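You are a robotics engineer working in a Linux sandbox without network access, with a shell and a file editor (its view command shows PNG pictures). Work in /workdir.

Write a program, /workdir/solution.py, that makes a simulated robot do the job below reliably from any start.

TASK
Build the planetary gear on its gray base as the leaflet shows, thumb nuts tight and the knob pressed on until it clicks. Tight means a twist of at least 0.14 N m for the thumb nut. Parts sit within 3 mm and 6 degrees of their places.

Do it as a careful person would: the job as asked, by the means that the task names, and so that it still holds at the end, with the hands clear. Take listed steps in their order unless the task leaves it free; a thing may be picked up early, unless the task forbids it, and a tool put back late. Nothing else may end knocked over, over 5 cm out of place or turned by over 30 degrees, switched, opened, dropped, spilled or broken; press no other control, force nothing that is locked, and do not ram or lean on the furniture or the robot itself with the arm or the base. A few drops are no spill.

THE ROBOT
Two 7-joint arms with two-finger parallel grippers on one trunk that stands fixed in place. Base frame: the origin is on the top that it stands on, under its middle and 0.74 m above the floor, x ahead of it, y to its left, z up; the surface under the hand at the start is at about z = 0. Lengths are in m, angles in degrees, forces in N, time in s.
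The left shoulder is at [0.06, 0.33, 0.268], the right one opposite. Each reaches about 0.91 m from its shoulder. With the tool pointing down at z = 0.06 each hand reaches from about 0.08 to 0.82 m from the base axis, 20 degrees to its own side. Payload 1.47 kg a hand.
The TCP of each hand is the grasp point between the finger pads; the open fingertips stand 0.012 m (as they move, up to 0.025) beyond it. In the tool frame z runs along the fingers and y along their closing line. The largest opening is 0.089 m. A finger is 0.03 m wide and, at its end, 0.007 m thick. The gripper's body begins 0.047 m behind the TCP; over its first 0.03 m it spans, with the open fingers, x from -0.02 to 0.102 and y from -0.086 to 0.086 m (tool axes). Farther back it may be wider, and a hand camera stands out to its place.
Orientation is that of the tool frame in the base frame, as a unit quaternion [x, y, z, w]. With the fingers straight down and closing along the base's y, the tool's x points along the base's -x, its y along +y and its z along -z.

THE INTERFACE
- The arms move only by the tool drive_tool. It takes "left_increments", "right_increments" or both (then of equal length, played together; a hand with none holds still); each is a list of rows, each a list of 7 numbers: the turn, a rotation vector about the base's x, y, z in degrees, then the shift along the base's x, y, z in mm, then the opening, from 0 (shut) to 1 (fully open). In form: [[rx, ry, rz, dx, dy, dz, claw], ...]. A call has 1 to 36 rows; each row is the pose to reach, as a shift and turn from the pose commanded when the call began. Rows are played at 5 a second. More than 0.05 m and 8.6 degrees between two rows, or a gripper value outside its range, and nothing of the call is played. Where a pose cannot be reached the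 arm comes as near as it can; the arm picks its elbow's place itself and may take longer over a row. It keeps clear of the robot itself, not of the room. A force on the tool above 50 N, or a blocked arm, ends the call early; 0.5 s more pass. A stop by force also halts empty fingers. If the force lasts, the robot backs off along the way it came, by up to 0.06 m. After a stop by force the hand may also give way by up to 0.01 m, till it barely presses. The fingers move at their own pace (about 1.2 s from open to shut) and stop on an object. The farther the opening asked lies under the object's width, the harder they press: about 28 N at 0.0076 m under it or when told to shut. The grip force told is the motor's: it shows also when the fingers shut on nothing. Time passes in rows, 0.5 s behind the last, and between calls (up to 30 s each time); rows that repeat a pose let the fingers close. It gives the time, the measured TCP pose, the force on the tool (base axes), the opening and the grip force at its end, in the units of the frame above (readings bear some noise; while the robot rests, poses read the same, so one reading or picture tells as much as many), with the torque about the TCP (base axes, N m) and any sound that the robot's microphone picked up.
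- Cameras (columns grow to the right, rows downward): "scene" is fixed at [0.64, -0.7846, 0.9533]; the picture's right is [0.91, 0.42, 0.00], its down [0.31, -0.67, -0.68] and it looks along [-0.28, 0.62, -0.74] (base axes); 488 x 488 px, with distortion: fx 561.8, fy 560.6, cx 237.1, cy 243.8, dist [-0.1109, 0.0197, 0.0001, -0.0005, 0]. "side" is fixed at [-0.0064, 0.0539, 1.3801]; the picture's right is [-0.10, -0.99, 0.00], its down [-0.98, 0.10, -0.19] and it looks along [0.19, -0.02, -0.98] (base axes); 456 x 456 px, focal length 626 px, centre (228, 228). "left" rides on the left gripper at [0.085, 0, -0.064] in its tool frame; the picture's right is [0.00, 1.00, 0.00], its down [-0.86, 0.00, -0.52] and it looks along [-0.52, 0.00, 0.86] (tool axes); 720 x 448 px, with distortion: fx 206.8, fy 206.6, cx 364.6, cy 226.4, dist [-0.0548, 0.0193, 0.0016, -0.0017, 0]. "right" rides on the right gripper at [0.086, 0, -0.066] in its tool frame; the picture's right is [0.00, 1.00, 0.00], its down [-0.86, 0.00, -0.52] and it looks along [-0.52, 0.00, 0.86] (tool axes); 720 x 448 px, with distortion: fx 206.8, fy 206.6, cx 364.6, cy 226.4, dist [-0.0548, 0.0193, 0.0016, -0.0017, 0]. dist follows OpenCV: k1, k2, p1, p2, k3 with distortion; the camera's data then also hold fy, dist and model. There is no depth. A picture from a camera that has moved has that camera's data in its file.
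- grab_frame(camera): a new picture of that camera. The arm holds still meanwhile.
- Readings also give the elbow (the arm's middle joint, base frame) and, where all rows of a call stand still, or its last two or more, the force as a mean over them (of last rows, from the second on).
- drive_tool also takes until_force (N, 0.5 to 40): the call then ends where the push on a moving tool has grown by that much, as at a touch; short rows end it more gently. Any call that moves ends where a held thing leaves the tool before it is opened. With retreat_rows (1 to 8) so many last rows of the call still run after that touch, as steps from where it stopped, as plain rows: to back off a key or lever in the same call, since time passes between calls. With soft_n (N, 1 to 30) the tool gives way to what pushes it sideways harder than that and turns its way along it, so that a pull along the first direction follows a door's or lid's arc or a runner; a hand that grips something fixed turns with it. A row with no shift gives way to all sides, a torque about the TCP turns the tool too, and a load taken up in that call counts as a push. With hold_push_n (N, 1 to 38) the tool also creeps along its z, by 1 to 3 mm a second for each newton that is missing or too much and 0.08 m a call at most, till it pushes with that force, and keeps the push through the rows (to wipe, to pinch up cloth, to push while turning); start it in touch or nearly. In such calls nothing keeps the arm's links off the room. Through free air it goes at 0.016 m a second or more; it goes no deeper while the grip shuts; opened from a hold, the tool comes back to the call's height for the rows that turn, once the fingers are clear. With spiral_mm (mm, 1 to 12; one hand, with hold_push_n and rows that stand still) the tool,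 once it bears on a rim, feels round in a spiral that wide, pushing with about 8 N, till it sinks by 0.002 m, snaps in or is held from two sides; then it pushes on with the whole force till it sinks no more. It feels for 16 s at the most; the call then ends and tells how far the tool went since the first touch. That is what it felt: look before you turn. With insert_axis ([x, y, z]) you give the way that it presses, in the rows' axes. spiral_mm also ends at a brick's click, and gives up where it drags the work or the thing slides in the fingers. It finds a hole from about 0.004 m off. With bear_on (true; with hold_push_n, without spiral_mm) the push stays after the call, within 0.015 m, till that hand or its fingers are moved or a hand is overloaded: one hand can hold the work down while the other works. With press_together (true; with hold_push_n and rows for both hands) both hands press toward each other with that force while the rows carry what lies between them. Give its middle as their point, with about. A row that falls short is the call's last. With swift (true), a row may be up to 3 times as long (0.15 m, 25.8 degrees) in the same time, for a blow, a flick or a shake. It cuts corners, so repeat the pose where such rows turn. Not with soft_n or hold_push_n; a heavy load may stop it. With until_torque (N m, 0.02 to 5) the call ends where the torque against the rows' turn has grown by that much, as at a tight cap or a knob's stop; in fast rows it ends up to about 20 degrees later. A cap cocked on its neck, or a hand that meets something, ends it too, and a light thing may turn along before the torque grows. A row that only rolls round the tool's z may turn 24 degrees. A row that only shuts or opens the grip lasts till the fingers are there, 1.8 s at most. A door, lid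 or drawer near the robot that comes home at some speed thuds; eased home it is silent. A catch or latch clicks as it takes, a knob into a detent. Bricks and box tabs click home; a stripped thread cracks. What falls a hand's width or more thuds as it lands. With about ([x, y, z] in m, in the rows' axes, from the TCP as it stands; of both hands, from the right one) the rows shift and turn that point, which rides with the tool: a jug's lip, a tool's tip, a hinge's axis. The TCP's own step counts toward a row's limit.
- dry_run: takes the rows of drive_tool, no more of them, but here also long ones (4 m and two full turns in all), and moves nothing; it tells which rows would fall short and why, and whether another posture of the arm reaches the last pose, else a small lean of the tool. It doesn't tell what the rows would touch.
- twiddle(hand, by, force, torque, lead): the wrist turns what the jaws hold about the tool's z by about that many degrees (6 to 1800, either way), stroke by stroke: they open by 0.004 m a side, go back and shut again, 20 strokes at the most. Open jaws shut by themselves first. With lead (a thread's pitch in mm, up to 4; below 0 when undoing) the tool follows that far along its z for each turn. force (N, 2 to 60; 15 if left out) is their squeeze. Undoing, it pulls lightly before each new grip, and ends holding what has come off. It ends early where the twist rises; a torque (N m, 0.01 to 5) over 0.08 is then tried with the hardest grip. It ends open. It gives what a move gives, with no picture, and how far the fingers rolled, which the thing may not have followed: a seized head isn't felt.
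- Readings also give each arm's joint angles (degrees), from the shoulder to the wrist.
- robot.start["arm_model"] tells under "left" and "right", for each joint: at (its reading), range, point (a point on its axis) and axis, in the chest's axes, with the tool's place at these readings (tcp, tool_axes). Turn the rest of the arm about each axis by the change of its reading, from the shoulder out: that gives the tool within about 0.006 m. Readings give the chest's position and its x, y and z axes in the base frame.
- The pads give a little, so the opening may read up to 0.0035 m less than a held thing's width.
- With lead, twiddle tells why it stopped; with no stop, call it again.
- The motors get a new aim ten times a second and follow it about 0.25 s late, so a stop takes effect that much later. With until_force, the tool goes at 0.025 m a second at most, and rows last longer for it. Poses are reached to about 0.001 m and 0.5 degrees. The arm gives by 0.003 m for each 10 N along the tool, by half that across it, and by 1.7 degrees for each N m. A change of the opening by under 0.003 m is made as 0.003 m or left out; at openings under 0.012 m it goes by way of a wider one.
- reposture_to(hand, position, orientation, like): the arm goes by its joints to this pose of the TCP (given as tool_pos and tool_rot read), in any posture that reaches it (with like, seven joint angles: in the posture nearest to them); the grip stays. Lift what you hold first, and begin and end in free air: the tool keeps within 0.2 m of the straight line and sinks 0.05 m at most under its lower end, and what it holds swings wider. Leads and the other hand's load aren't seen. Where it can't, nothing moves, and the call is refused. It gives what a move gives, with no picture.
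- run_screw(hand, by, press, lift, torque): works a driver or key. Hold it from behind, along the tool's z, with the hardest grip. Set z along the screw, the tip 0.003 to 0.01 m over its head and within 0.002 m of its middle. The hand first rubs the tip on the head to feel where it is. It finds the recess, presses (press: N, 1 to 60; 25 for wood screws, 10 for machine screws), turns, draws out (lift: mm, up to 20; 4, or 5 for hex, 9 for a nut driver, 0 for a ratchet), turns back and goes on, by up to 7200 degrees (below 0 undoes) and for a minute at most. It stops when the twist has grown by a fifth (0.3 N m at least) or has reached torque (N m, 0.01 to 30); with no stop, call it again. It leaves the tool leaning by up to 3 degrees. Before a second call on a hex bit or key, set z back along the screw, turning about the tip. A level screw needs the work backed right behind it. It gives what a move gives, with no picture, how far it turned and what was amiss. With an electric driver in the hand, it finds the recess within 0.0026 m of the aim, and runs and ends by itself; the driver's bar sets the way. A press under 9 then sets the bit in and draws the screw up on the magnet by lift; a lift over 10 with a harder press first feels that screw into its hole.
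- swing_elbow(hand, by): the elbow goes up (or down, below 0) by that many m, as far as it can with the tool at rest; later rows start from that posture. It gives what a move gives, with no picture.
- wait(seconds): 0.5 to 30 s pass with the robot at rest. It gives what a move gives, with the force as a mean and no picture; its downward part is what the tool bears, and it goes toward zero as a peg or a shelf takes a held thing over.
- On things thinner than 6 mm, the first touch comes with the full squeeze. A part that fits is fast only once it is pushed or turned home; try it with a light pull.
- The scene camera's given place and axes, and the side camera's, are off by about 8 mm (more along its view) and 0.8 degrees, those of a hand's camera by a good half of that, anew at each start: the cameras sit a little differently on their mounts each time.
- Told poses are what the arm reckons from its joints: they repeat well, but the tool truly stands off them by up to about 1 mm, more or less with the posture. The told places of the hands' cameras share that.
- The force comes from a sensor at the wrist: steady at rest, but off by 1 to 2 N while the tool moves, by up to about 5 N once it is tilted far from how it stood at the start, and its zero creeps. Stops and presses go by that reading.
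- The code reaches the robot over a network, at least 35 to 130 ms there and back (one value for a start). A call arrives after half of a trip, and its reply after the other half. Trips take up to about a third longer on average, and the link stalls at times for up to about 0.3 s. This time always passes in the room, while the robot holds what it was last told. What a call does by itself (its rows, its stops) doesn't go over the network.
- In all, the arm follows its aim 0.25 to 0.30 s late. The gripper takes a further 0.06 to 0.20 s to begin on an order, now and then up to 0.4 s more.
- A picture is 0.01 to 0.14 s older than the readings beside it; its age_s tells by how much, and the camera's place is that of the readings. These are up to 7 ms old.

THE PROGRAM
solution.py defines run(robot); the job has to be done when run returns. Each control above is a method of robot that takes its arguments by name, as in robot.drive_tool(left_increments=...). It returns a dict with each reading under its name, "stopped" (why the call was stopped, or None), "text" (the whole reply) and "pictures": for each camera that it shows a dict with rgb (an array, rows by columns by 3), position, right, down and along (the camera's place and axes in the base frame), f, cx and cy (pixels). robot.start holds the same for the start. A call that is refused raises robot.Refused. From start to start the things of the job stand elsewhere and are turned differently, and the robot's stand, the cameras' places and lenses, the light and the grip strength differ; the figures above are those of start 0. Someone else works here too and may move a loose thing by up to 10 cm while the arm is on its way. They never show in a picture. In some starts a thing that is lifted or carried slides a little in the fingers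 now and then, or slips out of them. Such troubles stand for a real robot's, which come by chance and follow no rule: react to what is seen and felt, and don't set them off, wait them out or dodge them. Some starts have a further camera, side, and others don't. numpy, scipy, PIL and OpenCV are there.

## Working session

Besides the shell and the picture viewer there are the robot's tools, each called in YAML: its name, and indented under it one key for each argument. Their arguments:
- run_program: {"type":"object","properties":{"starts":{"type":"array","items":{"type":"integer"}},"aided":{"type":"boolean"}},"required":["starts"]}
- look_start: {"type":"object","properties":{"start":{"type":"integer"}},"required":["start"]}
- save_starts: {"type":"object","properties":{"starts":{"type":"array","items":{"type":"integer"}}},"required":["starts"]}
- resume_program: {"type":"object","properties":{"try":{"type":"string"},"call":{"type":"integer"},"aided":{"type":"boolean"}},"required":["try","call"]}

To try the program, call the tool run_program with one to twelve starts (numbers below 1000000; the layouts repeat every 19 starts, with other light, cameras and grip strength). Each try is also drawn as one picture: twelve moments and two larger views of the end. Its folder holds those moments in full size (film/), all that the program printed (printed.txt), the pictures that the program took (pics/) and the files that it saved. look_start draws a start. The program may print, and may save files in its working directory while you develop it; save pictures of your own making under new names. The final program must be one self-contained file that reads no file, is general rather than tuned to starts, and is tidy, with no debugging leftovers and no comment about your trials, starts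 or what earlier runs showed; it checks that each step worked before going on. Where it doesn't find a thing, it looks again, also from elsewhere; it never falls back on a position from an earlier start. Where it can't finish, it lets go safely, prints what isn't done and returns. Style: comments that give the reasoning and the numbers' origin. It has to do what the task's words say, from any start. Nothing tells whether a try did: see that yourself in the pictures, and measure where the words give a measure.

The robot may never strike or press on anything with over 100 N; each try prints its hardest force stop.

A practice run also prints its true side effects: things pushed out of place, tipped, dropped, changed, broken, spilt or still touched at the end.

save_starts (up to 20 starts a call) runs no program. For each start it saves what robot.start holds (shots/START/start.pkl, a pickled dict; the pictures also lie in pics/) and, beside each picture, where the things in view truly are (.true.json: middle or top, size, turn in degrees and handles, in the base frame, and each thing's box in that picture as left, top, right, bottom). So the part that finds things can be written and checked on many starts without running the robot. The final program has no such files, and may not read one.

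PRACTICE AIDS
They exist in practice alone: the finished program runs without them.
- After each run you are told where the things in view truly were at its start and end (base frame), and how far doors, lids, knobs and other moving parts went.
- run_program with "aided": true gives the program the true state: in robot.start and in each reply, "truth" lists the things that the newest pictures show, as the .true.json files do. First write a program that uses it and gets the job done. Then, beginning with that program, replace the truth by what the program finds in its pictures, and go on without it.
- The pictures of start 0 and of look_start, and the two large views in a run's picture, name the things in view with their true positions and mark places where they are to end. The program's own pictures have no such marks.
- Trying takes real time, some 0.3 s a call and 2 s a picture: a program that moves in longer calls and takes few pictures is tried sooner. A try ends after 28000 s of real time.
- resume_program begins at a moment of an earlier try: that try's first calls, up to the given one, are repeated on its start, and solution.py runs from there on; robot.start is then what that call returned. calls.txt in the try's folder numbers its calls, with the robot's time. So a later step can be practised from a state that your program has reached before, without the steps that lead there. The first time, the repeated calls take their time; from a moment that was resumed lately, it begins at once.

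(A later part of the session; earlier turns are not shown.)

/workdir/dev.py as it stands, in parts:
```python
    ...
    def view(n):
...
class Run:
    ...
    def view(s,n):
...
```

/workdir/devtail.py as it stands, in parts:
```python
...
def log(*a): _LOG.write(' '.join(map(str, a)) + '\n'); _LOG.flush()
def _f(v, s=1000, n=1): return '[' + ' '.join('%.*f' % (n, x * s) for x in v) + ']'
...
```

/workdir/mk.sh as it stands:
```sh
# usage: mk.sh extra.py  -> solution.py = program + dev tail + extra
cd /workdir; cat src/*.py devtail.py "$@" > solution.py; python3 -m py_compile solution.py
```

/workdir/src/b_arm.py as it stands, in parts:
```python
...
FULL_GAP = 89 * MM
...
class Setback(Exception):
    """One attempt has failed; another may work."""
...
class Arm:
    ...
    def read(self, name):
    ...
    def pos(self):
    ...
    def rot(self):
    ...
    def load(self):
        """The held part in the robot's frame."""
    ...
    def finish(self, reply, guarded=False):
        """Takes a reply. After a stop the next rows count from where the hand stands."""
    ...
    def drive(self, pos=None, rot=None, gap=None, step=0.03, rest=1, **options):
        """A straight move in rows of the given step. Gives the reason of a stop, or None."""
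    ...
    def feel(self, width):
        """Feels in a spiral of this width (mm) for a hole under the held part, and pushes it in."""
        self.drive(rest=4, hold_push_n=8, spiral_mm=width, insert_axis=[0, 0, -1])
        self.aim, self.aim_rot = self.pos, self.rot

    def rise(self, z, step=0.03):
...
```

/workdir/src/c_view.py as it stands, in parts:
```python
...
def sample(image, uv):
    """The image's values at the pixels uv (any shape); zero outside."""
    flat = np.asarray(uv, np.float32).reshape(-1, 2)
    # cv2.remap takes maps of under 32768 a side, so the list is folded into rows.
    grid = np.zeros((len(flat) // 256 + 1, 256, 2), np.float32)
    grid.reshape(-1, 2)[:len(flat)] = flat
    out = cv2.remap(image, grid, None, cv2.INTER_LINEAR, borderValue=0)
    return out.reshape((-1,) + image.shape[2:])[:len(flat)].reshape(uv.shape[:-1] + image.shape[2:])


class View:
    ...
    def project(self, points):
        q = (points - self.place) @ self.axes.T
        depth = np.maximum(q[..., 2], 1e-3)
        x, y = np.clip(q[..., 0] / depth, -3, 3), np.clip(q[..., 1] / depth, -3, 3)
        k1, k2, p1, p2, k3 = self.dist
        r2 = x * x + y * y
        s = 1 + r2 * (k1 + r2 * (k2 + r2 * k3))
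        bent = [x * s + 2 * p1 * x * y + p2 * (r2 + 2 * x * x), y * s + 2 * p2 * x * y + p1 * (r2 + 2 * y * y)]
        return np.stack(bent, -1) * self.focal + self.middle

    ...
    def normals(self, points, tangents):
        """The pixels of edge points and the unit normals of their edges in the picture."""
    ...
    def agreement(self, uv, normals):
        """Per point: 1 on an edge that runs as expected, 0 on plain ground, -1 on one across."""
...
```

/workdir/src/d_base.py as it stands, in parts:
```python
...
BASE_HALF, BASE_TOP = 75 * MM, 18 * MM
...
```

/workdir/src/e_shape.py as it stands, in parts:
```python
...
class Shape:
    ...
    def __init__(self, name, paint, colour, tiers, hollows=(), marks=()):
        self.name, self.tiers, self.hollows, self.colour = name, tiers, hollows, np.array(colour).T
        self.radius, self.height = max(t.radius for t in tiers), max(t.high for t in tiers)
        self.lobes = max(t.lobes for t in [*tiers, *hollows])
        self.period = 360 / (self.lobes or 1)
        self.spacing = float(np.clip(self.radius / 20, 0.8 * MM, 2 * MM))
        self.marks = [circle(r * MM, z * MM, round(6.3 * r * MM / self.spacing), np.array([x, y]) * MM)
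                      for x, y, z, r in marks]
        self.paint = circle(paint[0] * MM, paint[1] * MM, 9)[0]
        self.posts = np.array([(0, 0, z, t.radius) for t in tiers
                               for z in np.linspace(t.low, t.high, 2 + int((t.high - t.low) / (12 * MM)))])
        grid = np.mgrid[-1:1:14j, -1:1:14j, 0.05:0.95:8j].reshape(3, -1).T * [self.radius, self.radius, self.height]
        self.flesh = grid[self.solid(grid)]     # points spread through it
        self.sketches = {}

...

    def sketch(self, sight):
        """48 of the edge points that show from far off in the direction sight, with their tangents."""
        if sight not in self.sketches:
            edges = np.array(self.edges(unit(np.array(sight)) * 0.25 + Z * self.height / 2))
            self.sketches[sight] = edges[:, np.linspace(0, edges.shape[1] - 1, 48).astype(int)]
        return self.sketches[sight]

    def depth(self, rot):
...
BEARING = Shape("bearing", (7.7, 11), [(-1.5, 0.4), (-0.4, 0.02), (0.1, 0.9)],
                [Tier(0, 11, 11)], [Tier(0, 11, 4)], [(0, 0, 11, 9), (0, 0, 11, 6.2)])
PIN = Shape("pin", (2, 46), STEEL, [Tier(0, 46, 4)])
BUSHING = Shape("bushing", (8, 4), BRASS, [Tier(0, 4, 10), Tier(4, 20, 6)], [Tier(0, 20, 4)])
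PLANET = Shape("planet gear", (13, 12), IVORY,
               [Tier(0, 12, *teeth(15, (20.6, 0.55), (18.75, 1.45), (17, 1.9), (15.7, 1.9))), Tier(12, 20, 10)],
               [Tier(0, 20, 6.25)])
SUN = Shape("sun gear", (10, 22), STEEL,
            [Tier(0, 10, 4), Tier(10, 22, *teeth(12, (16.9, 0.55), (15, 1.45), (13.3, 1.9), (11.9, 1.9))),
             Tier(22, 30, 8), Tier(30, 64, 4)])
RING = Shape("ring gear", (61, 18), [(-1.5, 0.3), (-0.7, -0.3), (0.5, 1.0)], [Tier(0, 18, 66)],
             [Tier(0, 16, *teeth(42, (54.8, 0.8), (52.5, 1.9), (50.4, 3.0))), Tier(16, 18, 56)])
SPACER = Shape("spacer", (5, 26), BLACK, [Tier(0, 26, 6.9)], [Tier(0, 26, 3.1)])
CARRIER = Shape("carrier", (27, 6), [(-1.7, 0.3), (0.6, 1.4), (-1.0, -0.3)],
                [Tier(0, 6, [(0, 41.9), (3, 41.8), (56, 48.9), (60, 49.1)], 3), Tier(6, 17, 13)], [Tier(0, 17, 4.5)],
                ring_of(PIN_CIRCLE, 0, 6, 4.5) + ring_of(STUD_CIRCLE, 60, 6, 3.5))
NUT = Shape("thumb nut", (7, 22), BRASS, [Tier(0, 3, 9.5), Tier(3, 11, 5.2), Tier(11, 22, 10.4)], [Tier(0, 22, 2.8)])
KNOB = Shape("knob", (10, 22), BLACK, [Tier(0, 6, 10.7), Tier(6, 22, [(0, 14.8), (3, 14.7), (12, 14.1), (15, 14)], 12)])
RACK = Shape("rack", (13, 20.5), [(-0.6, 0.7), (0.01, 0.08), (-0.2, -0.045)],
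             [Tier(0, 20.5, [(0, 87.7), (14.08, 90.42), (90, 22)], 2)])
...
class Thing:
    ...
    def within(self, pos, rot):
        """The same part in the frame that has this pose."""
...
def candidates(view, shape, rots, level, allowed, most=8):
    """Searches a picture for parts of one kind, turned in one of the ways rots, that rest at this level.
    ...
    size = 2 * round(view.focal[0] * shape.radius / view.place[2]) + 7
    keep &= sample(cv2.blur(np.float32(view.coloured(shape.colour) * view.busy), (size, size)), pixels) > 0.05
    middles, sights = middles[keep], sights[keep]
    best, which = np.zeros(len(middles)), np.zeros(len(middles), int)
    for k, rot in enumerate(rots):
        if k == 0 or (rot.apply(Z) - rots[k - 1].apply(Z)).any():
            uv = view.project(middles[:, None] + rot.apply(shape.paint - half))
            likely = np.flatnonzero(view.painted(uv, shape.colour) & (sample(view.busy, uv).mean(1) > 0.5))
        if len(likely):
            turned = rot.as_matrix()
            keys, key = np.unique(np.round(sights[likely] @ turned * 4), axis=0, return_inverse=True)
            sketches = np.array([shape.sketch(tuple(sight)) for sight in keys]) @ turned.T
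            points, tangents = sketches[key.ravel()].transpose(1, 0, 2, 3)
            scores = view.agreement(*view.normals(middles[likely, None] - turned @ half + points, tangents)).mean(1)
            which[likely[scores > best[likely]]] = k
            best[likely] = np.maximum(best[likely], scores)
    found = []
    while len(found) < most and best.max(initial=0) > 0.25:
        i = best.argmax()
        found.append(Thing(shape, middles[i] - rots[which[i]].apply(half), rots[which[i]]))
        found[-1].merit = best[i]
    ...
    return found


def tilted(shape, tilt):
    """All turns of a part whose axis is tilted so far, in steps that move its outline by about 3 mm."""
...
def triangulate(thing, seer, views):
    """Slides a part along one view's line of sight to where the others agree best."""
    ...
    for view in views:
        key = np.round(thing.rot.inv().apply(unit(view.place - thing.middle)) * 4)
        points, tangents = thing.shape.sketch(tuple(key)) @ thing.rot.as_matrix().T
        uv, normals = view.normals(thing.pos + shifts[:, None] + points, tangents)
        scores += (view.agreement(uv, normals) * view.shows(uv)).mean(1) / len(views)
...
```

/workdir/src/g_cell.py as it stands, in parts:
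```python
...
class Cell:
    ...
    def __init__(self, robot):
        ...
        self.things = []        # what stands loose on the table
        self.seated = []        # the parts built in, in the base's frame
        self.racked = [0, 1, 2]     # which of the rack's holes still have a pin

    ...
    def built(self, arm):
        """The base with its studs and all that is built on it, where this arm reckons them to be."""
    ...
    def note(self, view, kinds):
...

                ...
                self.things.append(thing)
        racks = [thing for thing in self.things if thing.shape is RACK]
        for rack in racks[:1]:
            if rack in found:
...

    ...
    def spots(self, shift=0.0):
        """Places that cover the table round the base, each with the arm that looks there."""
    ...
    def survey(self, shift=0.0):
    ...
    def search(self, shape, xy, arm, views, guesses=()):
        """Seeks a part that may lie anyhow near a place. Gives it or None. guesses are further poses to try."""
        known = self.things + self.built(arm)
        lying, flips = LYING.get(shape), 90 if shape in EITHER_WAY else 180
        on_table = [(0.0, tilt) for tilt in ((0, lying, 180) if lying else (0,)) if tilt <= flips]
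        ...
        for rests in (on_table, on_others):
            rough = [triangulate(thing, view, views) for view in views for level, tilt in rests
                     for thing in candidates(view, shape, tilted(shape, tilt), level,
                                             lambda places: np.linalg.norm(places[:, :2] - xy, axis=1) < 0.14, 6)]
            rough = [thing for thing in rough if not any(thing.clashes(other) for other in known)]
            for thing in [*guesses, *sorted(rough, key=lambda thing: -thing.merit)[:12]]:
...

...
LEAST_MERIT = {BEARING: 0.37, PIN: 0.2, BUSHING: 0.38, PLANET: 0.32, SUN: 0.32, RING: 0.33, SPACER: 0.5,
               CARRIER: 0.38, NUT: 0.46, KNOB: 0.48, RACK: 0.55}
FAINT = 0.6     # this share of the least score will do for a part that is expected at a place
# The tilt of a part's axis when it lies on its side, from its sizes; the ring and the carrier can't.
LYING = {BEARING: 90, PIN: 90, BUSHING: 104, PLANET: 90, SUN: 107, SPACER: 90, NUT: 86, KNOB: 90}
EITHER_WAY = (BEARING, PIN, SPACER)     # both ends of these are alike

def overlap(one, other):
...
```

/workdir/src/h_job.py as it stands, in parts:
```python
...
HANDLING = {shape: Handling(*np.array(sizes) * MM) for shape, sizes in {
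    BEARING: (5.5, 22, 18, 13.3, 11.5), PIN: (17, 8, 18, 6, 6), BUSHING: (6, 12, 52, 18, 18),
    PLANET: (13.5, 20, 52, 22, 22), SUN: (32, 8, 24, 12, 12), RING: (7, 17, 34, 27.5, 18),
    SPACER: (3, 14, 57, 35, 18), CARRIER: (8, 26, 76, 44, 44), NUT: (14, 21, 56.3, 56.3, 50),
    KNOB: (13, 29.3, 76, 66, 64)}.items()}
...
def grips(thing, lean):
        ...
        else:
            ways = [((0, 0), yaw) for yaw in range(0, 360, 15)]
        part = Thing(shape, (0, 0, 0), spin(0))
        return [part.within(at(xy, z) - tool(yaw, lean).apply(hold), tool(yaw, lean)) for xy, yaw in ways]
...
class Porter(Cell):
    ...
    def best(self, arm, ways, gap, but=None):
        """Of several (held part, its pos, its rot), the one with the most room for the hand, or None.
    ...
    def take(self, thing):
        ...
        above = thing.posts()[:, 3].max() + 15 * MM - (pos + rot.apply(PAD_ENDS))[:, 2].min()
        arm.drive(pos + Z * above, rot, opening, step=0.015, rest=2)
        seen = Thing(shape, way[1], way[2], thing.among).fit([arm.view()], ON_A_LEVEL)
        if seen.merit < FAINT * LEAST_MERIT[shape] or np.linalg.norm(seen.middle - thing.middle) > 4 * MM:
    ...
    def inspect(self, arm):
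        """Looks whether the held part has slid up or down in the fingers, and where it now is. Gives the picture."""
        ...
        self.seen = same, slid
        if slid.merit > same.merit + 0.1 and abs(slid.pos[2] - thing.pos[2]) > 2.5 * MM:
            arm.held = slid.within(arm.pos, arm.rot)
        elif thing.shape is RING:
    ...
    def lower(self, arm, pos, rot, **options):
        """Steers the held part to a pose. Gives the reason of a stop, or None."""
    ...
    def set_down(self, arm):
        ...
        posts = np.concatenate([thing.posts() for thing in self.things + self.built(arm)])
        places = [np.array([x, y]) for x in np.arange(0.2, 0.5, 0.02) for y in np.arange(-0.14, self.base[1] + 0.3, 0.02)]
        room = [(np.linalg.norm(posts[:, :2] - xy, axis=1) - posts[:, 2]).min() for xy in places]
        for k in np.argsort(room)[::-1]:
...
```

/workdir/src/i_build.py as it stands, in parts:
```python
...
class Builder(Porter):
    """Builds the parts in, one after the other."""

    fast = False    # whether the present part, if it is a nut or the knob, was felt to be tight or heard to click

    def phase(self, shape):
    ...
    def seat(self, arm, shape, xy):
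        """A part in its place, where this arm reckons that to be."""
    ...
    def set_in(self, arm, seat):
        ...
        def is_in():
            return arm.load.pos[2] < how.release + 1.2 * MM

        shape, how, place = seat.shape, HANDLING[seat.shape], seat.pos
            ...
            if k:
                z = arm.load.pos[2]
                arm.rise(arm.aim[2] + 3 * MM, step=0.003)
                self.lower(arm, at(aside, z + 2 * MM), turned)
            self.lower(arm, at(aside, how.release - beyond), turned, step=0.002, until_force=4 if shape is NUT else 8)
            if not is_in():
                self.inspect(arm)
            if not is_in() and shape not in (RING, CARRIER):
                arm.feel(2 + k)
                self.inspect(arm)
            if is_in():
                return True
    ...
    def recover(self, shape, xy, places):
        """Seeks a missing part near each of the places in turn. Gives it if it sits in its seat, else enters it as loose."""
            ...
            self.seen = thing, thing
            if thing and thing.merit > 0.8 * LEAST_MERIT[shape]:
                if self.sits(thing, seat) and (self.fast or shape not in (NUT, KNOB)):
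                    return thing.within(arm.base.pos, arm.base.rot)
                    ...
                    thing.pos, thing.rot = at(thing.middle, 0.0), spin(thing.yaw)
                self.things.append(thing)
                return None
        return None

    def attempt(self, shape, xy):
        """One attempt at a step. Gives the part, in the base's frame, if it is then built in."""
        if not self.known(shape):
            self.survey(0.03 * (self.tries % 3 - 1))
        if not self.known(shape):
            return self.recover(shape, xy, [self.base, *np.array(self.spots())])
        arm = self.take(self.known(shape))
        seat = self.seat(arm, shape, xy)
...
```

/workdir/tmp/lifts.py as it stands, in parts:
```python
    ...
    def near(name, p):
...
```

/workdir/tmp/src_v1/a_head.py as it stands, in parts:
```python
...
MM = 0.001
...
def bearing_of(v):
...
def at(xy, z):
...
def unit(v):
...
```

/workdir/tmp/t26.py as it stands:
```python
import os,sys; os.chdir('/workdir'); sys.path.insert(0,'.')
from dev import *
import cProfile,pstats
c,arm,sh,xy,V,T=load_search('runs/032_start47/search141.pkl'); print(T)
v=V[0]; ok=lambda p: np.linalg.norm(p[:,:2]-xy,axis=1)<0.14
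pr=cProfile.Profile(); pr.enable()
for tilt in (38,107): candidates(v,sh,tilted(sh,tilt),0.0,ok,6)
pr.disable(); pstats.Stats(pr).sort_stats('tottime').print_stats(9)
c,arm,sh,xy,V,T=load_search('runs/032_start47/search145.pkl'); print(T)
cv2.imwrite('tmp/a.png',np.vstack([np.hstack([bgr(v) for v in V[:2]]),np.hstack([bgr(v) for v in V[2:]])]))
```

View /workdir/tmp/a.png

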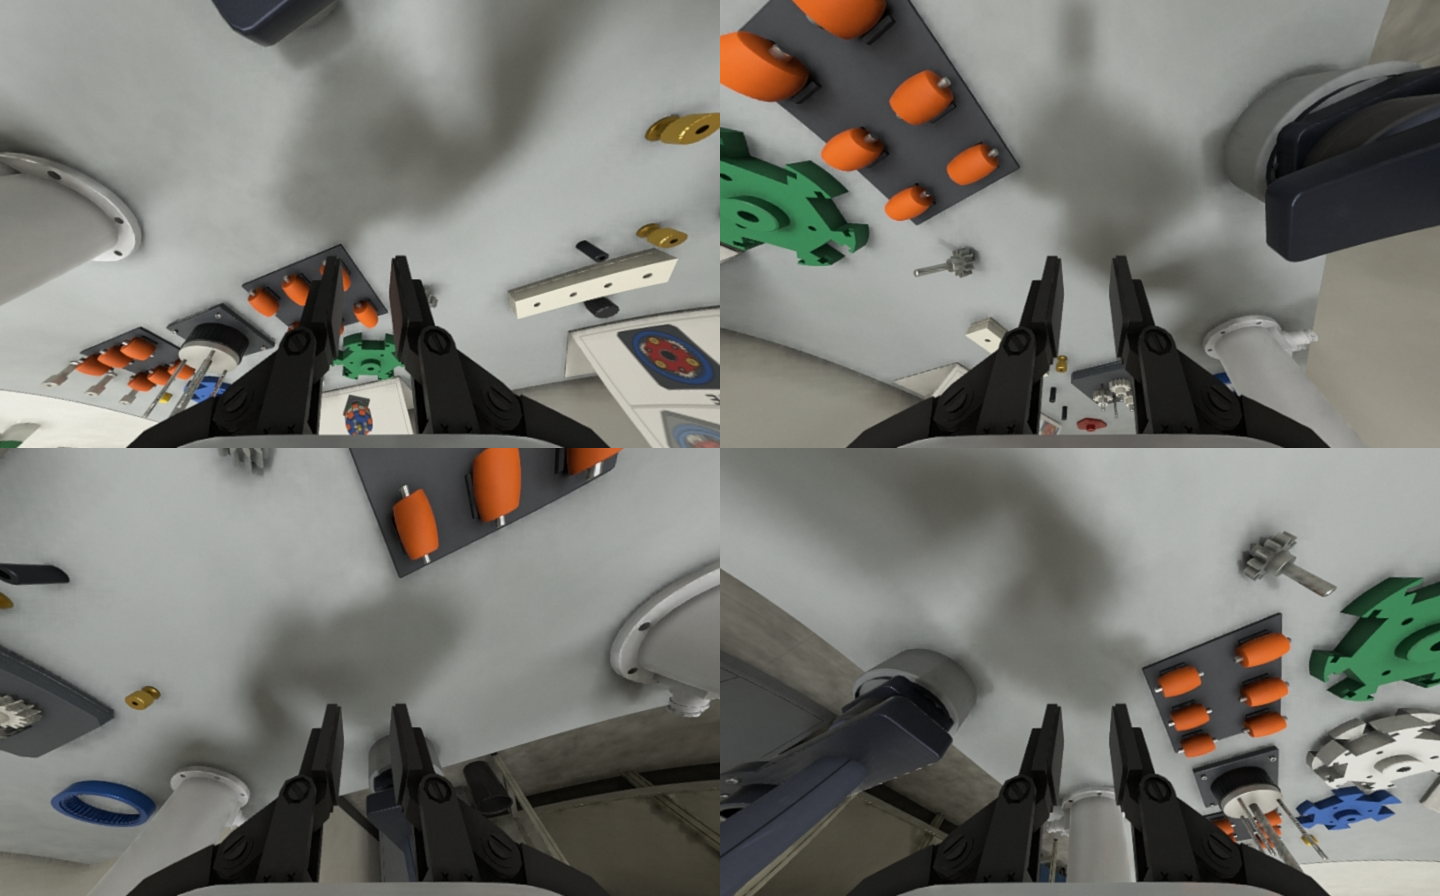

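```bash
cd /workdir && python3 - <<'E'
p='src/e_shape.py'; s=open(p).read()
s=s.replace('''    def sketch(self, sight):
        """48 of the edge points that show from far off in the direction sight, with their tangents."""
        if sight not in self.sketches:
            edges = np.array(self.edges(unit(np.array(sight)) * 0.25 + Z * self.height / 2))
            self.sketches[sight] = edges[:, np.linspace(0, edges.shape[1] - 1, 48).astype(int)]
        return self.sketches[sight]
''','''    def sketches(self, sights):
        """48 of the edge points that show from far off, with their tangents, for some directions of sight.

        Like directions share one sketch, so which one belongs to each sight is given as well.
        """
        rough = np.round(sights * 4)
        codes, first, which = np.unique(rough @ [81, 9, 1], return_index=True, return_inverse=True)
        for code, sight in zip(codes, rough[first]):
            if code not in self.drawn:
                edges = np.array(self.edges(unit(sight) * 0.25 + Z * self.height / 2))
                self.drawn[code] = edges[:, np.linspace(0, edges.shape[1] - 1, 48).astype(int)]
        return np.array([self.drawn[code] for code in codes]), which
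''')
s=s.replace("self.sketches = {}","self.drawn = {}")
a=s.index("        if len(likely):\n            turned"); b=s.index("    found = []\n    while len(found)")
s=s[:a]+'''        if len(likely):
            sketches, kind = shape.sketches(sights[likely] @ rot.as_matrix())
            sketches, places = sketches @ rot.as_matrix().T, likely
            for step in (6, 2, 1):      # a few of the points are enough to rule out most places
                points, tangents = sketches[:, :, step // 2::step][kind].transpose(1, 0, 2, 3)
                scores = view.agreement(*view.normals(middles[places, None] - rot.apply(half) + points, tangents)).mean(1)
                good = scores > 0.25 - 0.02 * (step - 1)
                places, kind, scores = places[good], kind[good], scores[good]
            which[places[scores > best[places]]] = k
            best[places] = np.maximum(best[places], scores)
'''+s[b:]
s=s.replace('''        key = np.round(thing.rot.inv().apply(unit(view.place - thing.middle)) * 4)
        points, tangents = thing.shape.sketch(tuple(key)) @ thing.rot.as_matrix().T
''','''        sketch = thing.shape.sketches(thing.rot.inv().apply(unit(view.place - thing.middle))[None])[0][0]
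        points, tangents = sketch @ thing.rot.as_matrix().T
''')
open(p,'w').write(s)
p='src/c_view.py'; s=open(p).read()
s=s.replace('''        q = (points - self.place) @ self.axes.T
        depth = np.maximum(q[..., 2], 1e-3)
        x, y = np.clip(q[..., 0] / depth, -3, 3), np.clip(q[..., 1] / depth, -3, 3)
''','''        x, y, depth = np.tensordot(self.axes, points - self.place, (1, -1))
        x, y = np.clip(np.array([x, y]) / np.maximum(depth, 1e-3), -3, 3)
''')
s=s.replace('''    out = cv2.remap(image, grid, None, cv2.INTER_LINEAR, borderValue=0)
''','''    out = cv2.remap(image, grid, None, cv2.INTER_LINEAR, borderValue=0)
''')
open(p,'w').write(s)
E
sh py.sh tmp/t26.py | cut -c1-160 | head -12; sh py.sh tmp/t11.py
```

```text
[{'name': 'sun gear', 'centre': [0.358, -0.034, 0.027], 'size': [0.034, 0.034, 0.064], 'yaw': -6.0, 'tilt': 38, 'foot_top_z': [-0.013, 0.067]}]
         403952 function calls (403936 primitive calls) in 8.935 seconds

   Ordered by: internal time
   List reduced from 154 to 9 due to restriction <9>

   ncalls  tottime  percall  cumtime  percall filename:lineno(function)
     3665    2.742    0.001    3.567    0.001 built:299(project)
     6938    1.448    0.000    1.448    0.000 {method 'reduce' of 'numpy.ufunc' objects}
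        2    1.374    0.687    8.925    4.462 built:726(candidates)
      515    0.664    0.001    1.729    0.003 built:323(painted)
     2607    0.638    0.000    0.638    0.000 {remap}
_start2 9s  bear:46 bush:72,50,43 plan:59,60,45 sun :45 ring:55 spac:78,65,54 carr:70 thum:67,59,59 knob:61 rack:74 pin:0,0,0
_start4 9s  bear:80 bush:67,55,48 plan:62,54,42 sun :49 ring:61 spac:77,66,61 carr:60 thum:66,66,59 knob:61 rack:64 pin:0,0,0
_start6 8s  bear:72 bush:78,66,73 plan:59,58,56 sun :62 ring:66 spac:66,73,71 carr:66 thum:71,64,65 knob:70 rack:72 pin:0,0,0
_start9 8s  bear:53 bush:81,56,50 plan:58,58,53 sun :45 ring:58 spac:78,67,65 carr:62 thum:64,67,71 knob:69 rack:86 pin:0,0,0
start20 7s  bear:75 bush:74,73,54 plan:63,61,49 sun :57 ring:58 spac:78,66,61 carr:67 thum:65,58,62 knob:78 rack:78 pin:0,0,0
start22 9s  bear:58 bush:67,53,54 plan:58,53,45 sun :54 ring:46 spac:79,58,61 carr:59 thum:70,69,65 knob:74 rack:87 pin:0,0,0
start24 8s  bear:76 bush:79,65,55 plan:60,53,53 sun :34 ring:49 spac:80,65,69 carr:59 thum:70,64,68 knob:63,50 rack:90 pin:0,0,0
start25 9s  bear:66 bush:79,68,72 plan:64,58,55 sun :60 ring:59 spac:85,70,77 carr:70 thum:69,61,66 knob:74 rack:77 pin:0,0,0
start26 9s  bear:55 bush:56,53,58 plan:57,50,53 sun :53 ring:61 spac:79,72,78 carr:64 thum:70,66,56 knob:73 rack:86 pin:0,0,0
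start27 7s  bear:81 bush:73,72,53 plan:62,64,42 sun :50 ring:61 spac:78,65,73 carr:63 thum:70,68,57 knob:69 rack:86 pin:0,0,0
start30 9s  bear:46 bush:66,48,43 plan:52,53,51 sun :46 ring:57 spac:75,61,55 carr:63 thum:70,64,62 knob:65 rack:85 pin:0,0,0
start37 8s  bear:57 bush:67,68,55 plan:55,55,41 sun :51 ring:60 spac:78,73,66 carr:59 thum:69,69,65 knob:72 rack:88 pin:0,0,0
```

```bash
cd /workdir && python3 - <<'E'
p='src/g_cell.py'; s=open(p).read()
a=s.index("        known = self.things + self.built(arm)\n        lying"); b=s.index("        found = []\n        for rests")
s=s[:a]+'''        def near(places):
            return np.linalg.norm(places[:, :2] - xy, axis=1) < 0.14

        def on_base(places):
            return near(places) & (np.linalg.norm(places[:, :2] - self.base, axis=1) < 0.1)

        known = self.things + self.built(arm)
        any_tilt = (0, 12, 24) if shape in (RING, CARRIER) else np.arange(0, 91 if shape in EITHER_WAY else 181, 22.5)
        on_table = [(0.0, tilt, near) for tilt in RESTS[shape]]
        on_others = [(level, tilt, on_base) for level in (BASE_TOP, 45 * MM) for tilt in any_tilt]
'''+s[b:]
s=s.replace('''            rough = [triangulate(thing, view, views) for view in views for level, tilt in rests
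                     for thing in candidates(view, shape, tilted(shape, tilt), level,
                                             lambda places: np.linalg.norm(places[:, :2] - xy, axis=1) < 0.14, 6)]
''','''            rough = [triangulate(thing, view, views) for view in views for level, tilt, allowed in rests
                     for thing in candidates(view, shape, tilted(shape, tilt), level, allowed, 6)]
''')
a=s.index("# The tilt of a part's axis when it lies"); b=s.index("EITHER_WAY = ")
s=s[:a]+'''# The tilts of its axis at which a part can rest on the table, from its sizes.
RESTS = {BEARING: (0, 90), PIN: (0, 90), BUSHING: (0, 104, 180), PLANET: (0, 90, 143, 180), SUN: (0, 38, 107),
         RING: (0,), SPACER: (0, 90), CARRIER: (0,), NUT: (0, 86, 180), KNOB: (0, 90, 180)}
'''+s[b:]
s=s.replace("""        racks = [thing for thing in self.things if thing.shape is RACK]
""","""        self.missed += [thing for thing in gone if not any(overlap(thing, other) for other in self.things)]
        racks = [thing for thing in self.things if thing.shape is RACK]
""")
s=s.replace("""        self.seated = []  ""","""        self.missed = []        # what no longer stands where it stood
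        self.seated = []  """)
open(p,'w').write(s)

p='src/h_job.py'; s=open(p).read()
s=s.replace("""            ways = [((0, 0), yaw) for yaw in range(0, 360, 15)]
""","""            # The hand comes straight down, so the pads have to pass a tipped part on both sides.
            up = thing.rot.inv().apply(Z)
            ways = [((0, 0), bearing_of(up) + a) for a in range(0, 360, 15)
                    if abs(np.hypot(*up[:2]) * math.sin(math.radians(a))) * (shape.height - z) < 3 * MM]
""")
s=s.replace("""        arm.drive(pos + Z * above, rot, opening, step=0.015, rest=2)
""","""        if arm.drive(pos + Z * above, rot, opening, step=0.005, rest=2, until_force=5):
            raise Setback("the hand met something on its way down")
""")
s=s.replace("""        if slid.merit > same.merit + 0.1 and abs(slid.pos[2] - thing.pos[2]) > 2.5 * MM:
""","""        # Little of a part shows between the black pads, so a slide is believed only where it is plain.
        if slid.merit > max(same.merit + 0.15, 0.33) and abs(slid.pos[2] - thing.pos[2]) > 3 * MM:
""")
s=s.replace("""        places = [np.array([x, y]) for x in np.arange(0.2, 0.5, 0.02) for y in np.arange(-0.14, self.base[1] + 0.3, 0.02)]
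""","""        # The other kit begins 0.45 m to the right of the base.
        places = [np.array([x, y]) for x in np.arange(0.2, 0.5, 0.02)
                  for y in np.arange(max(-0.14, self.base[1] - 0.34), self.base[1] + 0.3, 0.02)]
""")
open(p,'w').write(s)

p='src/i_build.py'; s=open(p).read()
s=s.replace("""            return arm.load.pos[2] < how.release + 1.2 * MM
""","""            return arm.load.pos[2] < how.release + np.clip((how.entry - how.release) / 3, 1.2 * MM, 3.5 * MM)
""")
s=s.replace("""                arm.feel(2 + k)
                self.inspect(arm)
""","""                z = arm.load.pos[2]
                self.base_in_doubt |= not arm.feel(2 + k)
                if arm.load.pos[2] < z - 3 * MM:
                    place = arm.load.pos
                if not is_in():
                    self.inspect(arm)
""")
s=s.replace("""            return self.recover(shape, xy, [self.base, *np.array(self.spots())])
""","""            last_seen = [thing.pos[:2] for thing in self.missed[::-1] if thing.shape is shape]
            return self.recover(shape, xy, [*last_seen, self.base, *np.array(self.spots())])
""")
s=s.replace("thing.merit > 0.8 * LEAST_MERIT[shape]:","thing.merit > max(0.8 * LEAST_MERIT[shape], 0.32):")
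open(p,'w').write(s)
p='src/b_arm.py'; s=open(p).read()
s=s.replace('''and pushes it in."""
        self.drive(rest=4, hold_push_n=8, spiral_mm=width, insert_axis=[0, 0, -1])
        self.aim, self.aim_rot = self.pos, self.rot
''','''and pushes it in. Gives whether it found one."""
        found = self.drive(rest=4, hold_push_n=8, spiral_mm=width, insert_axis=[0, 0, -1])
        self.aim, self.aim_rot = self.pos, self.rot
        return bool(found)
''')
open(p,'w').write(s)
E
cat > tmp/drops.py <<'E'
# ---- harness: induced drops ----
_bring = Builder.bring
_S = {'rng': None, 'done': set()}
def _br(self, arm, pos, rots):
    if _S['rng'] is None: _S['rng'] = np.random.default_rng(int(abs(self.left.mount[0]) * 1e8))
    rng = _S['rng']; step = len(self.seated)
    to_seat = np.linalg.norm(pos[:2] - self.base) < 0.06
    if not to_seat or step in _S['done']: return _bring(self, arm, pos, rots)
    _S['done'].add(step)
    if rng.random() > DROP_P: return _bring(self, arm, pos, rots)
    mode = rng.choice(['table', 'table', 'near', 'over', 'low']); shape = arm.held.shape
    start = arm.aim.copy(); v = np.zeros(3)
    if mode == 'table': v = unit(at(pos - start, 0.0)) * 0.04
    else:
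        rot = _bring(self, arm, pos, rots)
        if rot is None: return rot
        if mode == 'low': self.lower(arm, at(pos, HANDLING[shape].entry + 20 * MM), rot)
        if mode == 'near':
            d = unit(at(start - pos, 0.0)); arm.drive(arm.aim + d * 0.08); v = -d * 0.02
    log('#D', shape.name, mode, _f(arm.pos))
    g = (arm.gap + 0.012) / FULL_GAP
    rows = [[0, 0, 0, *map(float, v * k * 1000), 0.0 if k < 1 else g] for k in range(1, 4)] + [[0, 0, 0, *map(float, v * 3000), 0.0]] * 4
    r = self.robot.drive_tool(**{arm.side + '_increments': rows}); arm.aim = arm.aim + 3 * v
    arm.finish(r, True); arm.drive(gap=0.0)
    log('#D not lost?', arm.gap)
    return _bring(self, arm, pos, rots)
Builder.bring = _br
E
echo 'DROP_P = 0.4' > tmp/p.py; sh mk.sh tmp/devrun.py tmp/drops.py tmp/p.py; sed -n '/def set_in/,/def tighten/p' src/i_build.py
```

```text
    def set_in(self, arm, seat):
        """Lowers the held part onto its place, feeling for it where it catches. Gives whether it went in."""
        def is_in():
            return arm.load.pos[2] < how.release + np.clip((how.entry - how.release) / 3, 1.2 * MM, 3.5 * MM)

        shape, how, place = seat.shape, HANDLING[seat.shape], seat.pos
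        keyed = self.phase(shape) is not None
        rot = self.bring(arm, at(place, how.release), [seat.rot * spin(a) for a in np.arange(0, 359, shape.period if keyed else 15)])
        if rot is None:
            return False
        self.lower(arm, at(place, how.entry + 30 * MM), rot, step=0.02)
        if not self.base_stands(arm, self.inspect(arm)):
            self.base_in_doubt = True
            raise Setback("the base seems to have moved")
        self.lower(arm, at(place, how.entry + 3 * MM), rot, step=0.005, until_force=4)
        x, y = (unit(at(arm.rot.apply(axis), 0.0)) for axis in (X, Y))
        # The spiral finds a single hole. The ring and the carrier have to be right in their turn
        # as well, so they are lifted and tried a little to each side instead.
        if shape in (RING, CARRIER):
            offsets = [(0, 0, 0), (0, 0, 0), (1, 0, 0), (-1, 0, 0), (0, 0, 1), (0, 0, -1), (0, 1, 0), (0, -1, 0),
                       (2, 0, 0), (-2, 0, 0), (0, 0, 2), (0, 0, -2)]
        else:
            offsets = [(0, 0, 0), (0, 0, 1), (0, 0, -1)]
        beyond = 6 * MM if shape is NUT else MM if how.release == how.seat else 0
        for k, (along, across, twist) in enumerate(offsets):
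            aside = place + (along * x + across * y) * (0.6 if shape is CARRIER else 1.1) * MM
            turned = spin(keyed * twist * math.degrees(0.6 * MM / shape.radius)) * rot
            if k:
                z = arm.load.pos[2]
                arm.rise(arm.aim[2] + 3 * MM, step=0.003)
                self.lower(arm, at(aside, z + 2 * MM), turned)
            self.lower(arm, at(aside, how.release - beyond), turned, step=0.002, until_force=4 if shape is NUT else 8)
            if not is_in():
                self.inspect(arm)
            if not is_in() and shape not in (RING, CARRIER):
                z = arm.load.pos[2]
                self.base_in_doubt |= not arm.feel(2 + k)
                if arm.load.pos[2] < z - 3 * MM:
                    place = arm.load.pos
                if not is_in():
                    self.inspect(arm)
            if is_in():
                return True
        self.lift(arm)
        return False

    def tighten(self, arm):
```

```bash
cd /workdir && python3 - <<'E'
p='src/i_build.py'; s=open(p).read()
s=s.replace("    fast = False    # whether the present part, if it is a nut or the knob, was felt to be tight or heard to click\n","    home = False    # whether the present part was felt to go in: a nut till it was tight, the knob till it clicked\n")
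s=s.replace("self.fast","self.home")
s=s.replace("""                self.things.append(thing)
                return None
        return None
""","""                self.things.append(thing)
                return None
            if self.home:   # it shows too faintly to tell, but nowhere else either
                return seat.within(arm.base.pos, arm.base.rot)
        return None
""")
s=s.replace("""        if not self.known(shape):
            self.survey(""","""        self.home = False
        if not self.known(shape):
            self.survey(""")
open(p,'w').write(s)
E
sh mk.sh tmp/devrun.py tmp/drops.py tmp/p.py
cat > lg.sh <<'E'
# usage: lg.sh RUNNUMBER  -> the events of all its starts
cd /workdir; for d in runs/$1_*; do echo "== $d"; grep -E '^#(D|S|#)|NOT|^Trace|Error|False$' $d/log.txt | sed -E 's/^## The //; s/ views/v/' | cut -c1-${2:-130}; done
E
```

```text
(no output)
```

run_program:
  starts: [47,51,52,53]
  aided: true

```text
start 47: the program ran to its end; ended at 393 s after 250 calls; force stops 0; side effects: none; picture: runs/033_start47/film.png
truly, at the start (base frame, m): ball bearing middle [0.3, 0.102, 0.006], turned -54.0 degrees; planet pin middle [0.432, 0.245, 0.029], turned -90.0 degrees; flanged bushing middle [0.499, 0.439, 0.01], turned -105.0 degrees; planet gear middle [0.179, 0.376, 0.01], turned 38.0 degrees; tall spacer middle [0.461, 0.362, 0.013], turned 92.0 degrees; planet pin middle [0.432, 0.205, 0.029], turned -90.0 degrees; flanged bushing middle [0.212, 0.066, 0.01], turned -104.0 degrees; planet gear middle [0.192, 0.227, 0.01], turned -92.0 degrees; tall spacer middle [0.495, 0.476, 0.013], turned -13.0 degrees; planet pin middle [0.433, 0.165, 0.029], turned -90.0 degrees; flanged bushing middle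 [0.516, 0.11, 0.01], turned -77.0 degrees; planet gear middle [0.209, 0.008, 0.01], turned -18.0 degrees; tall spacer middle [0.364, 0.182, 0.013], turned -90.0 degrees; sun gear middle [0.325, 0.049, 0.032], turned -13.0 degrees; ring gear middle [0.111, 0.53, 0.009], turned -52.0 degrees; carrier plate middle [0.489, 0.628, 0.009], turned -130.0 degrees
truly, at the end (base frame, m): ball bearing middle [0.315, 0.38, 0.017], turned -13.0 degrees; planet pin middle [0.298, 0.351, 0.029], turned -107.0 degrees; flanged bushing middle [0.499, 0.439, 0.01], turned -105.0 degrees; planet gear middle [0.179, 0.376, 0.01], turned 38.0 degrees; tall spacer middle [0.461, 0.362, 0.013], turned 92.0 degrees; planet pin middle [0.298, 0.409, 0.029], turned -47.0 degrees; flanged bushing middle [0.297, 0.392, 0.026], turned -50.0 degrees; planet gear middle [0.192, 0.227, 0.01], turned -92.0 degrees; tall spacer middle [0.495, 0.476, 0.013], turned -13.0 degrees; planet pin middle [0.349, 0.38, 0.029], turned 18.0 degrees; flanged bushing middle [0.349, 0.38, 0.028], turned 42.0 degrees; planet gear middle [0.209, 0.008, 0.01], turned -18.0 degrees; tall spacer middle [0.364, 0.182, 0.013], turned -90.0 degrees; sun gear middle [0.325, 0.049, 0.032], turned -13.0 degrees; ring gear middle [0.111, 0.53, 0.009], turned -52.0 degrees; carrier plate middle [0.489, 0.628, 0.009], turned -130.0 degrees
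The bushing: the fingers didn't get down beside it.
The bushing: the fingers didn't get down beside it.
The bushing: the fingers didn't get down beside it.
The bushing: the fingers didn't get down beside it.
The bushing: the fingers didn't get down beside it.
Stopped: the bushing could not be built in. Not done: bushing, bushing, planet gear, plane

start 51: the program ran to its end; ended at 618 s after 310 calls; force stops 0; side effects: none; picture: runs/033_start51/film.png
truly, at the start (base frame, m): ball bearing middle [0.482, -0.214, 0.006], turned -72.0 degrees; planet pin middle [0.363, -0.017, 0.029], turned -90.0 degrees; flanged bushing middle [0.556, -0.147, 0.01], turned -138.0 degrees; planet gear middle [0.221, -0.197, 0.01], turned 145.0 degrees; tall spacer middle [0.208, -0.02, 0.013], turned -112.0 degrees; planet pin middle [0.363, -0.057, 0.029], turned -90.0 degrees; flanged bushing middle [0.126, 0.047, 0.01], turned 74.0 degrees; planet gear middle [0.417, -0.214, 0.01], turned -96.0 degrees; tall spacer middle [0.441, 0.139, 0.013], turned -162.0 degrees; planet pin middle [0.363, -0.097, 0.029], turned -90.0 degrees; flanged bushing middle [0.214, -0.066, 0.01], turned -134.0 degrees; planet gear middle [0.147, 0.22, 0.01], turned -145.0 degrees; tall spacer middle [0.316, -0.106, 0.013], turned 106.0 degrees; sun gear middle [0.471, 0.197, 0.032], turned 71.0 degrees; ring gear middle [0.271, 0.38, 0.009], turned 40.0 degrees; carrier plate middle [0.475, 0.373, 0.009], turned 86.0 degrees
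truly, at the end (base frame, m): ball bearing middle [0.315, 0.13, 0.017], turned -86.0 degrees; planet pin middle [0.298, 0.159, 0.029], turned -133.0 degrees; flanged bushing middle [0.556, -0.147, 0.01], turned -138.0 degrees; planet gear middle [0.221, -0.197, 0.01], turned 145.0 degrees; tall spacer middle [0.208, -0.02, 0.013], turned -112.0 degrees; planet pin middle [0.472, 0.022, 0.004], turned 150.0 degrees; flanged bushing middle [0.126, 0.047, 0.01], turned 74.0 degrees; planet gear middle [0.417, -0.214, 0.01], turned -96.0 degrees; tall spacer middle [0.441, 0.139, 0.013], turned -162.0 degrees; planet pin middle [0.349, 0.13, 0.029], turned -120.0 degrees; flanged bushing middle [0.214, -0.066, 0.01], turned -134.0 degrees; planet gear middle [0.147, 0.22, 0.01], turned -145.0 degrees; tall spacer middle [0.316, -0.106, 0.013], turned 106.0 degrees; sun gear middle [0.471, 0.197, 0.032], turned 71.0 degrees; ring gear middle [0.271, 0.38, 0.009], turned 40.0 degrees; carrier plate middle [0.475, 0.373, 0.009], turned 86.0 degrees
The pin: the fingers didn't get down beside it.
The pin: no hand can get at it.
The pin: no hand can get at it.
The pin: no hand can get at it.
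The pin: the fingers didn't close on it.
Stopped: the pin could not be built in. Not done: pin, bushing, bushing, bushing, planet g

start 52: the program ran to its end; ended at 1740 s after 689 calls; force stops 0; side effects: none; picture: runs/033_start52/film.png
truly, at the start (base frame, m): ball bearing middle [0.397, -0.173, 0.006], turned -159.0 degrees; planet pin middle [0.398, 0.012, 0.029], turned -73.0 degrees; flanged bushing middle [0.3, -0.103, 0.01], turned -180.0 degrees; planet gear middle [0.137, 0.191, 0.01], turned -114.0 degrees; tall spacer middle [0.313, 0.016, 0.013], turned 130.0 degrees; planet pin middle [0.41, -0.026, 0.029], turned -73.0 degrees; flanged bushing middle [0.235, -0.206, 0.01], turned 81.0 degrees; planet gear middle [0.315, -0.161, 0.01], turned 109.0 degrees; tall spacer middle [0.199, 0.122, 0.013], turned 59.0 degrees; planet pin middle [0.421, -0.064, 0.029], turned -73.0 degrees; flanged bushing middle [0.49, -0.023, 0.01], turned 91.0 degrees; planet gear middle [0.12, -0.093, 0.01], turned 141.0 degrees; tall spacer middle [0.259, 0.006, 0.013], turned 149.0 degrees; sun gear middle [0.245, -0.139, 0.032], turned 85.0 degrees; ring gear middle [0.287, 0.457, 0.009], turned 151.0 degrees; carrier plate middle [0.454, 0.367, 0.009], turned 174.0 degrees
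truly, at the end (base frame, m): ball bearing middle [0.313, 0.183, 0.017], turned -72.0 degrees; planet pin middle [0.297, 0.153, 0.029], turned -39.0 degrees; flanged bushing middle [0.295, 0.211, 0.028], turned -89.0 degrees; planet gear middle [0.347, 0.184, 0.032], turned 50.0 degrees; tall spacer middle [0.333, 0.151, 0.031], turned 171.0 degrees; planet pin middle [0.295, 0.211, 0.029], turned 4.0 degrees; flanged bushing middle [0.297, 0.153, 0.028], turned 126.0 degrees; planet gear middle [0.298, 0.154, 0.032], turned 126.0 degrees; tall spacer middle [0.331, 0.216, 0.031], turned 169.0 degrees; planet pin middle [0.347, 0.184, 0.029], turned -114.0 degrees; flanged bushing middle [0.347, 0.184, 0.028], turned 162.0 degrees; planet gear middle [0.295, 0.211, 0.032], turned -164.0 degrees; tall spacer middle [0.275, 0.181, 0.031], turned -178.0 degrees; sun gear middle [0.313, 0.183, 0.044], turned 118.0 degrees; ring gear middle [0.313, 0.182, 0.027], turned 140.0 degrees; carrier plate middle [0.314, 0.186, 0.052], turned 152.0 degrees
The spacer: it slipped out of the fingers.
The spacer: it doesn't seem to sit in its place.
The thumb nut: it slipped out of the fingers.
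The thumb nut: it slipped out of the fingers.
The thumb nut: the base seems to have moved.
The planetary gear is built.

start 53: the program ran to its end; ended at 608 s after 328 calls; force stops 0; side effects: none; picture: runs/033_start53/film.png
truly, at the start (base frame, m): ball bearing middle [0.591, -0.08, 0.006], turned 93.0 degrees; planet pin middle [0.382, 0.043, 0.029], turned -87.0 degrees; flanged bushing middle [0.452, -0.117, 0.01], turned 81.0 degrees; planet gear middle [0.203, -0.23, 0.01], turned -122.0 degrees; tall spacer middle [0.49, -0.164, 0.013], turned 109.0 degrees; planet pin middle [0.384, 0.003, 0.029], turned -87.0 degrees; flanged bushing middle [0.256, -0.02, 0.01], turned 36.0 degrees; planet gear middle [0.305, 0.045, 0.01], turned -74.0 degrees; tall spacer middle [0.496, 0.27, 0.013], turned 56.0 degrees; planet pin middle [0.386, -0.037, 0.029], turned -87.0 degrees; flanged bushing middle [0.338, -0.167, 0.01], turned -56.0 degrees; planet gear middle [0.165, 0.208, 0.01], turned 107.0 degrees; tall spacer middle [0.45, 0.092, 0.013], turned -160.0 degrees; sun gear middle [0.281, -0.126, 0.032], turned -15.0 degrees; ring gear middle [0.268, 0.454, 0.009], turned 76.0 degrees; carrier plate middle [0.444, 0.38, 0.009], turned -118.0 degrees
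truly, at the end (base frame, m): ball bearing middle [0.315, 0.18, 0.017], turned 124.0 degrees; planet pin middle [0.298, 0.151, 0.029], turned -75.0 degrees; flanged bushing middle [0.349, 0.18, 0.028], turned 66.0 degrees; planet gear middle [0.203, -0.23, 0.01], turned -122.0 degrees; tall spacer middle [0.49, -0.164, 0.013], turned 109.0 degrees; planet pin middle [0.298, 0.209, 0.029], turned -19.0 degrees; flanged bushing middle [0.298, 0.209, 0.028], turned 96.0 degrees; planet gear middle [0.305, 0.044, 0.01], turned -74.0 degrees; tall spacer middle [0.496, 0.27, 0.013], turned 56.0 degrees; planet pin middle [0.349, 0.18, 0.029], turned -136.0 degrees; flanged bushing middle [0.312, 0.071, 0.008], turned 29.0 degrees; planet gear middle [0.165, 0.208, 0.01], turned 107.0 degrees; tall spacer middle [0.45, 0.092, 0.013], turned -160.0 degrees; sun gear middle [0.281, -0.126, 0.032], turned -15.0 degrees; ring gear middle [0.268, 0.454, 0.009], turned 76.0 degrees; carrier plate middle [0.444, 0.38, 0.009], turned -118.0 degrees
The bushing: it slipped out of the fingers.
The bushing: no hand can get at it.
The bushing: no hand can get at it.
The bushing: no hand can get at it.
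The bushing: no hand can get at it.
Stopped: the bushing could not be built in. Not done: bushing, planet gear, planet gear, p
```

```bash
cd /workdir && sh lg.sh 033
```

```text
== runs/033_start47
#D bushing table [514.3 109.1 159.9]
bushing: it slipped out of the fingers.
#S bush pic 52 at [451 211] 4v 1s [559.7 154.2 10.8] tilt 1 m0.61 TRUE [0.3 1.8 -0.8] yaw 0 tilt 0
#D bushing over [297.4 406.9 159.6]
bushing: it slipped out of the fingers.
#S bush pic 62 at [298 407] 4v 7s [296.1 390.4 26.0] tilt 105 m0.39 TRUE [0.9 1.6 0.0] yaw 0 tilt 104
bushing: the fingers didn't get down beside it.
bushing: the fingers didn't get down beside it.
bushing: the fingers didn't get down beside it.
bushing: the fingers didn't get down beside it.
bushing: the fingers didn't get down beside it.
bushing: the fingers didn't get down beside it.
bushing: the fingers didn't get down beside it.
bushing: the fingers didn't get down beside it.
## Stopped: the bushing could not be built in. Not done: bushing, bushing, planet gear, planet gear, planet gear, sun gear, ring g
== runs/033_start51
#D pin table [361.4 -57.9 159.5]
pin: it slipped out of the fingers.
#S pin pic 42 at [328 58] 4v 4s [336.2 -15.5 19.7] tilt 89 m0.45 TRUE [25.8 -1.5 9.3] yaw 0 tilt 0
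pin: no hand can get at it.
#S pin pic 63 at [315 129] 4v 4s [329.1 15.3 2.0] tilt 89 m0.54 TRUE [-1.1 2.7 2.0] yaw 0 tilt 90
pin: the fingers didn't get down beside it.
#S pin pic 69 at [471 20] 4v 4s [388.7 -18.5 19.4] tilt 90 m0.49 TRUE [83.3 40.5 -15.4] yaw 0 tilt 90
pin: no hand can get at it.
#S pin pic 85 at [315 129] 4v 4s [235.7 163.2 18.9] tilt 88 m0.35 TRUE [62.3 -4.2 10.1] yaw 0 tilt 0
pin: no hand can get at it.
#S pin pic 101 at [315 129] 4v 4s [362.3 6.9 0.1] tilt 87 m0.35 TRUE [109.7 15.1 3.9] yaw 0 tilt 90
pin: no hand can get at it.
#S pin pic 117 at [315 129] 4v 4s [393.5 158.0 19.6] tilt 87 m0.34 TRUE [-44.5 -28.0 9.4] yaw 0 tilt 0
pin: the fingers didn't close on it.
## Stopped: the pin could not be built in. Not done: pin, bushing, bushing, bushing, planet gear, planet gear, planet gear, sun ge
== runs/033_start52
bearing: it is no longer where it was seen.
#S bear pic 34 at [396 -173] 4v 1s [361.1 -117.6 5.6] tilt 1 m0.68 TRUE [1.9 -0.4 0.4] yaw 0 tilt 0
#D bearing table [362.5 -117.5 160.4]
bearing: it slipped out of the fingers.
#S bear pic 40 at [344 1] 4v 1s [405.4 -122.8 5.2] tilt 1 m0.62 TRUE [-1.4 -0.2 0.8] yaw 0 tilt 180
#D pin low [299.0 150.6 79.3]
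pin: it slipped out of the fingers.
#S pin pic 67 at [299 151] 4v 4s [299.5 151.9 28.4] tilt 3 m0.52 TRUE [-1.5 -0.9 0.6] yaw 0 tilt 0
#D bushing low [348.6 179.8 102.7]
bushing: it slipped out of the fingers.
#S bush pic 73 at [349 180] 4v 3s [349.3 180.8 28.6] tilt 6 m0.53 TRUE [-0.3 -0.8 -0.6] yaw 0 tilt 0
#D planet gear table [482.0 81.6 159.9]
planet gear: it slipped out of the fingers.
#S plan pic 92 at [386 153] 4v 19s [480.7 80.4 9.0] tilt 1 m0.50 TRUE [-0.7 -0.4 1.0] yaw -1 tilt 0
#D planet gear over [298.2 208.5 159.6]
planet gear: it slipped out of the fingers.
#S plan pic 102 at [298 209] 4v 16s [299.5 209.8 30.6] tilt 1 m0.54 TRUE [-1.5 -0.8 1.4] yaw -1 tilt 0
#D spacer over [335.0 213.2 159.9]
spacer: it slipped out of the fingers.
#S spac pic 120 at [335 213] 4v 11s [336.8 215.2 64.9] tilt 19 m0.50 TRUE [-0.8 -0.2 0.1] yaw 0 tilt 17
#C spac pic 132 [0.0 0.1 1.5] m0.28 [0.0 0.1 1.5] m0.28 NOT yaw -0 TRUE [-1.0 -0.4 0.0] yaw 0 tilt 0
spacer: it doesn't seem to sit in its place.
#S spac pic 136 at [335 147] 4v 13s [335.0 147.3 32.4] tilt 1 m0.44 TRUE [-1.0 -0.3 -1.4] yaw 0 tilt 0
#D thumb nut near [354.2 206.4 160.1]
thumb nut: it slipped out of the fingers.
#S thum pic 154 at [297 187] 4v 7s [335.5 215.4 52.5] tilt 1 m0.44 
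thumb nut: it slipped out of the fingers.
#S thum pic 159 at [336 214] 4v 2s [459.9 247.9 11.2] tilt 178 m0.65 
#S thum pic 164 at [189 -140] 4v 2s [188.8 -141.6 9.7] tilt 91 m0.44 
#B 4.2 m0.51 False
thumb nut: the base seems to have moved.
planetary gear is built.
== runs/033_start53
#D bushing near [309.3 69.4 159.8]
bushing: it slipped out of the fingers.
#S bush pic 60 at [302 129] 4v 7s [312.9 68.4 9.0] tilt 103 m0.41 TRUE [-0.9 2.6 -1.0] yaw 0 tilt 104
bushing: no hand can get at it.
#S bush pic 76 at [316 178] 4v 8s [312.9 68.9 9.5] tilt 103 m0.44 TRUE [-0.9 2.1 -1.5] yaw 0 tilt 104
bushing: no hand can get at it.
#S bush pic 92 at [316 178] 4v 8s [312.9 68.6 8.9] tilt 103 m0.43 TRUE [-0.9 2.4 -0.9] yaw 0 tilt 104
bushing: no hand can get at it.
#S bush pic 108 at [316 178] 4v 9s [313.0 68.6 9.2] tilt 103 m0.44 TRUE [-1.0 2.4 -1.2] yaw 0 tilt 104
bushing: no hand can get at it.
#S bush pic 124 at [316 178] 4v 8s [312.8 68.7 9.3] tilt 103 m0.43 TRUE [-0.8 2.3 -1.3] yaw 0 tilt 104
## Stopped: the bushing could not be built in. Not done: bushing, planet gear, planet gear, planet gear, sun gear, ring gear, spac
```

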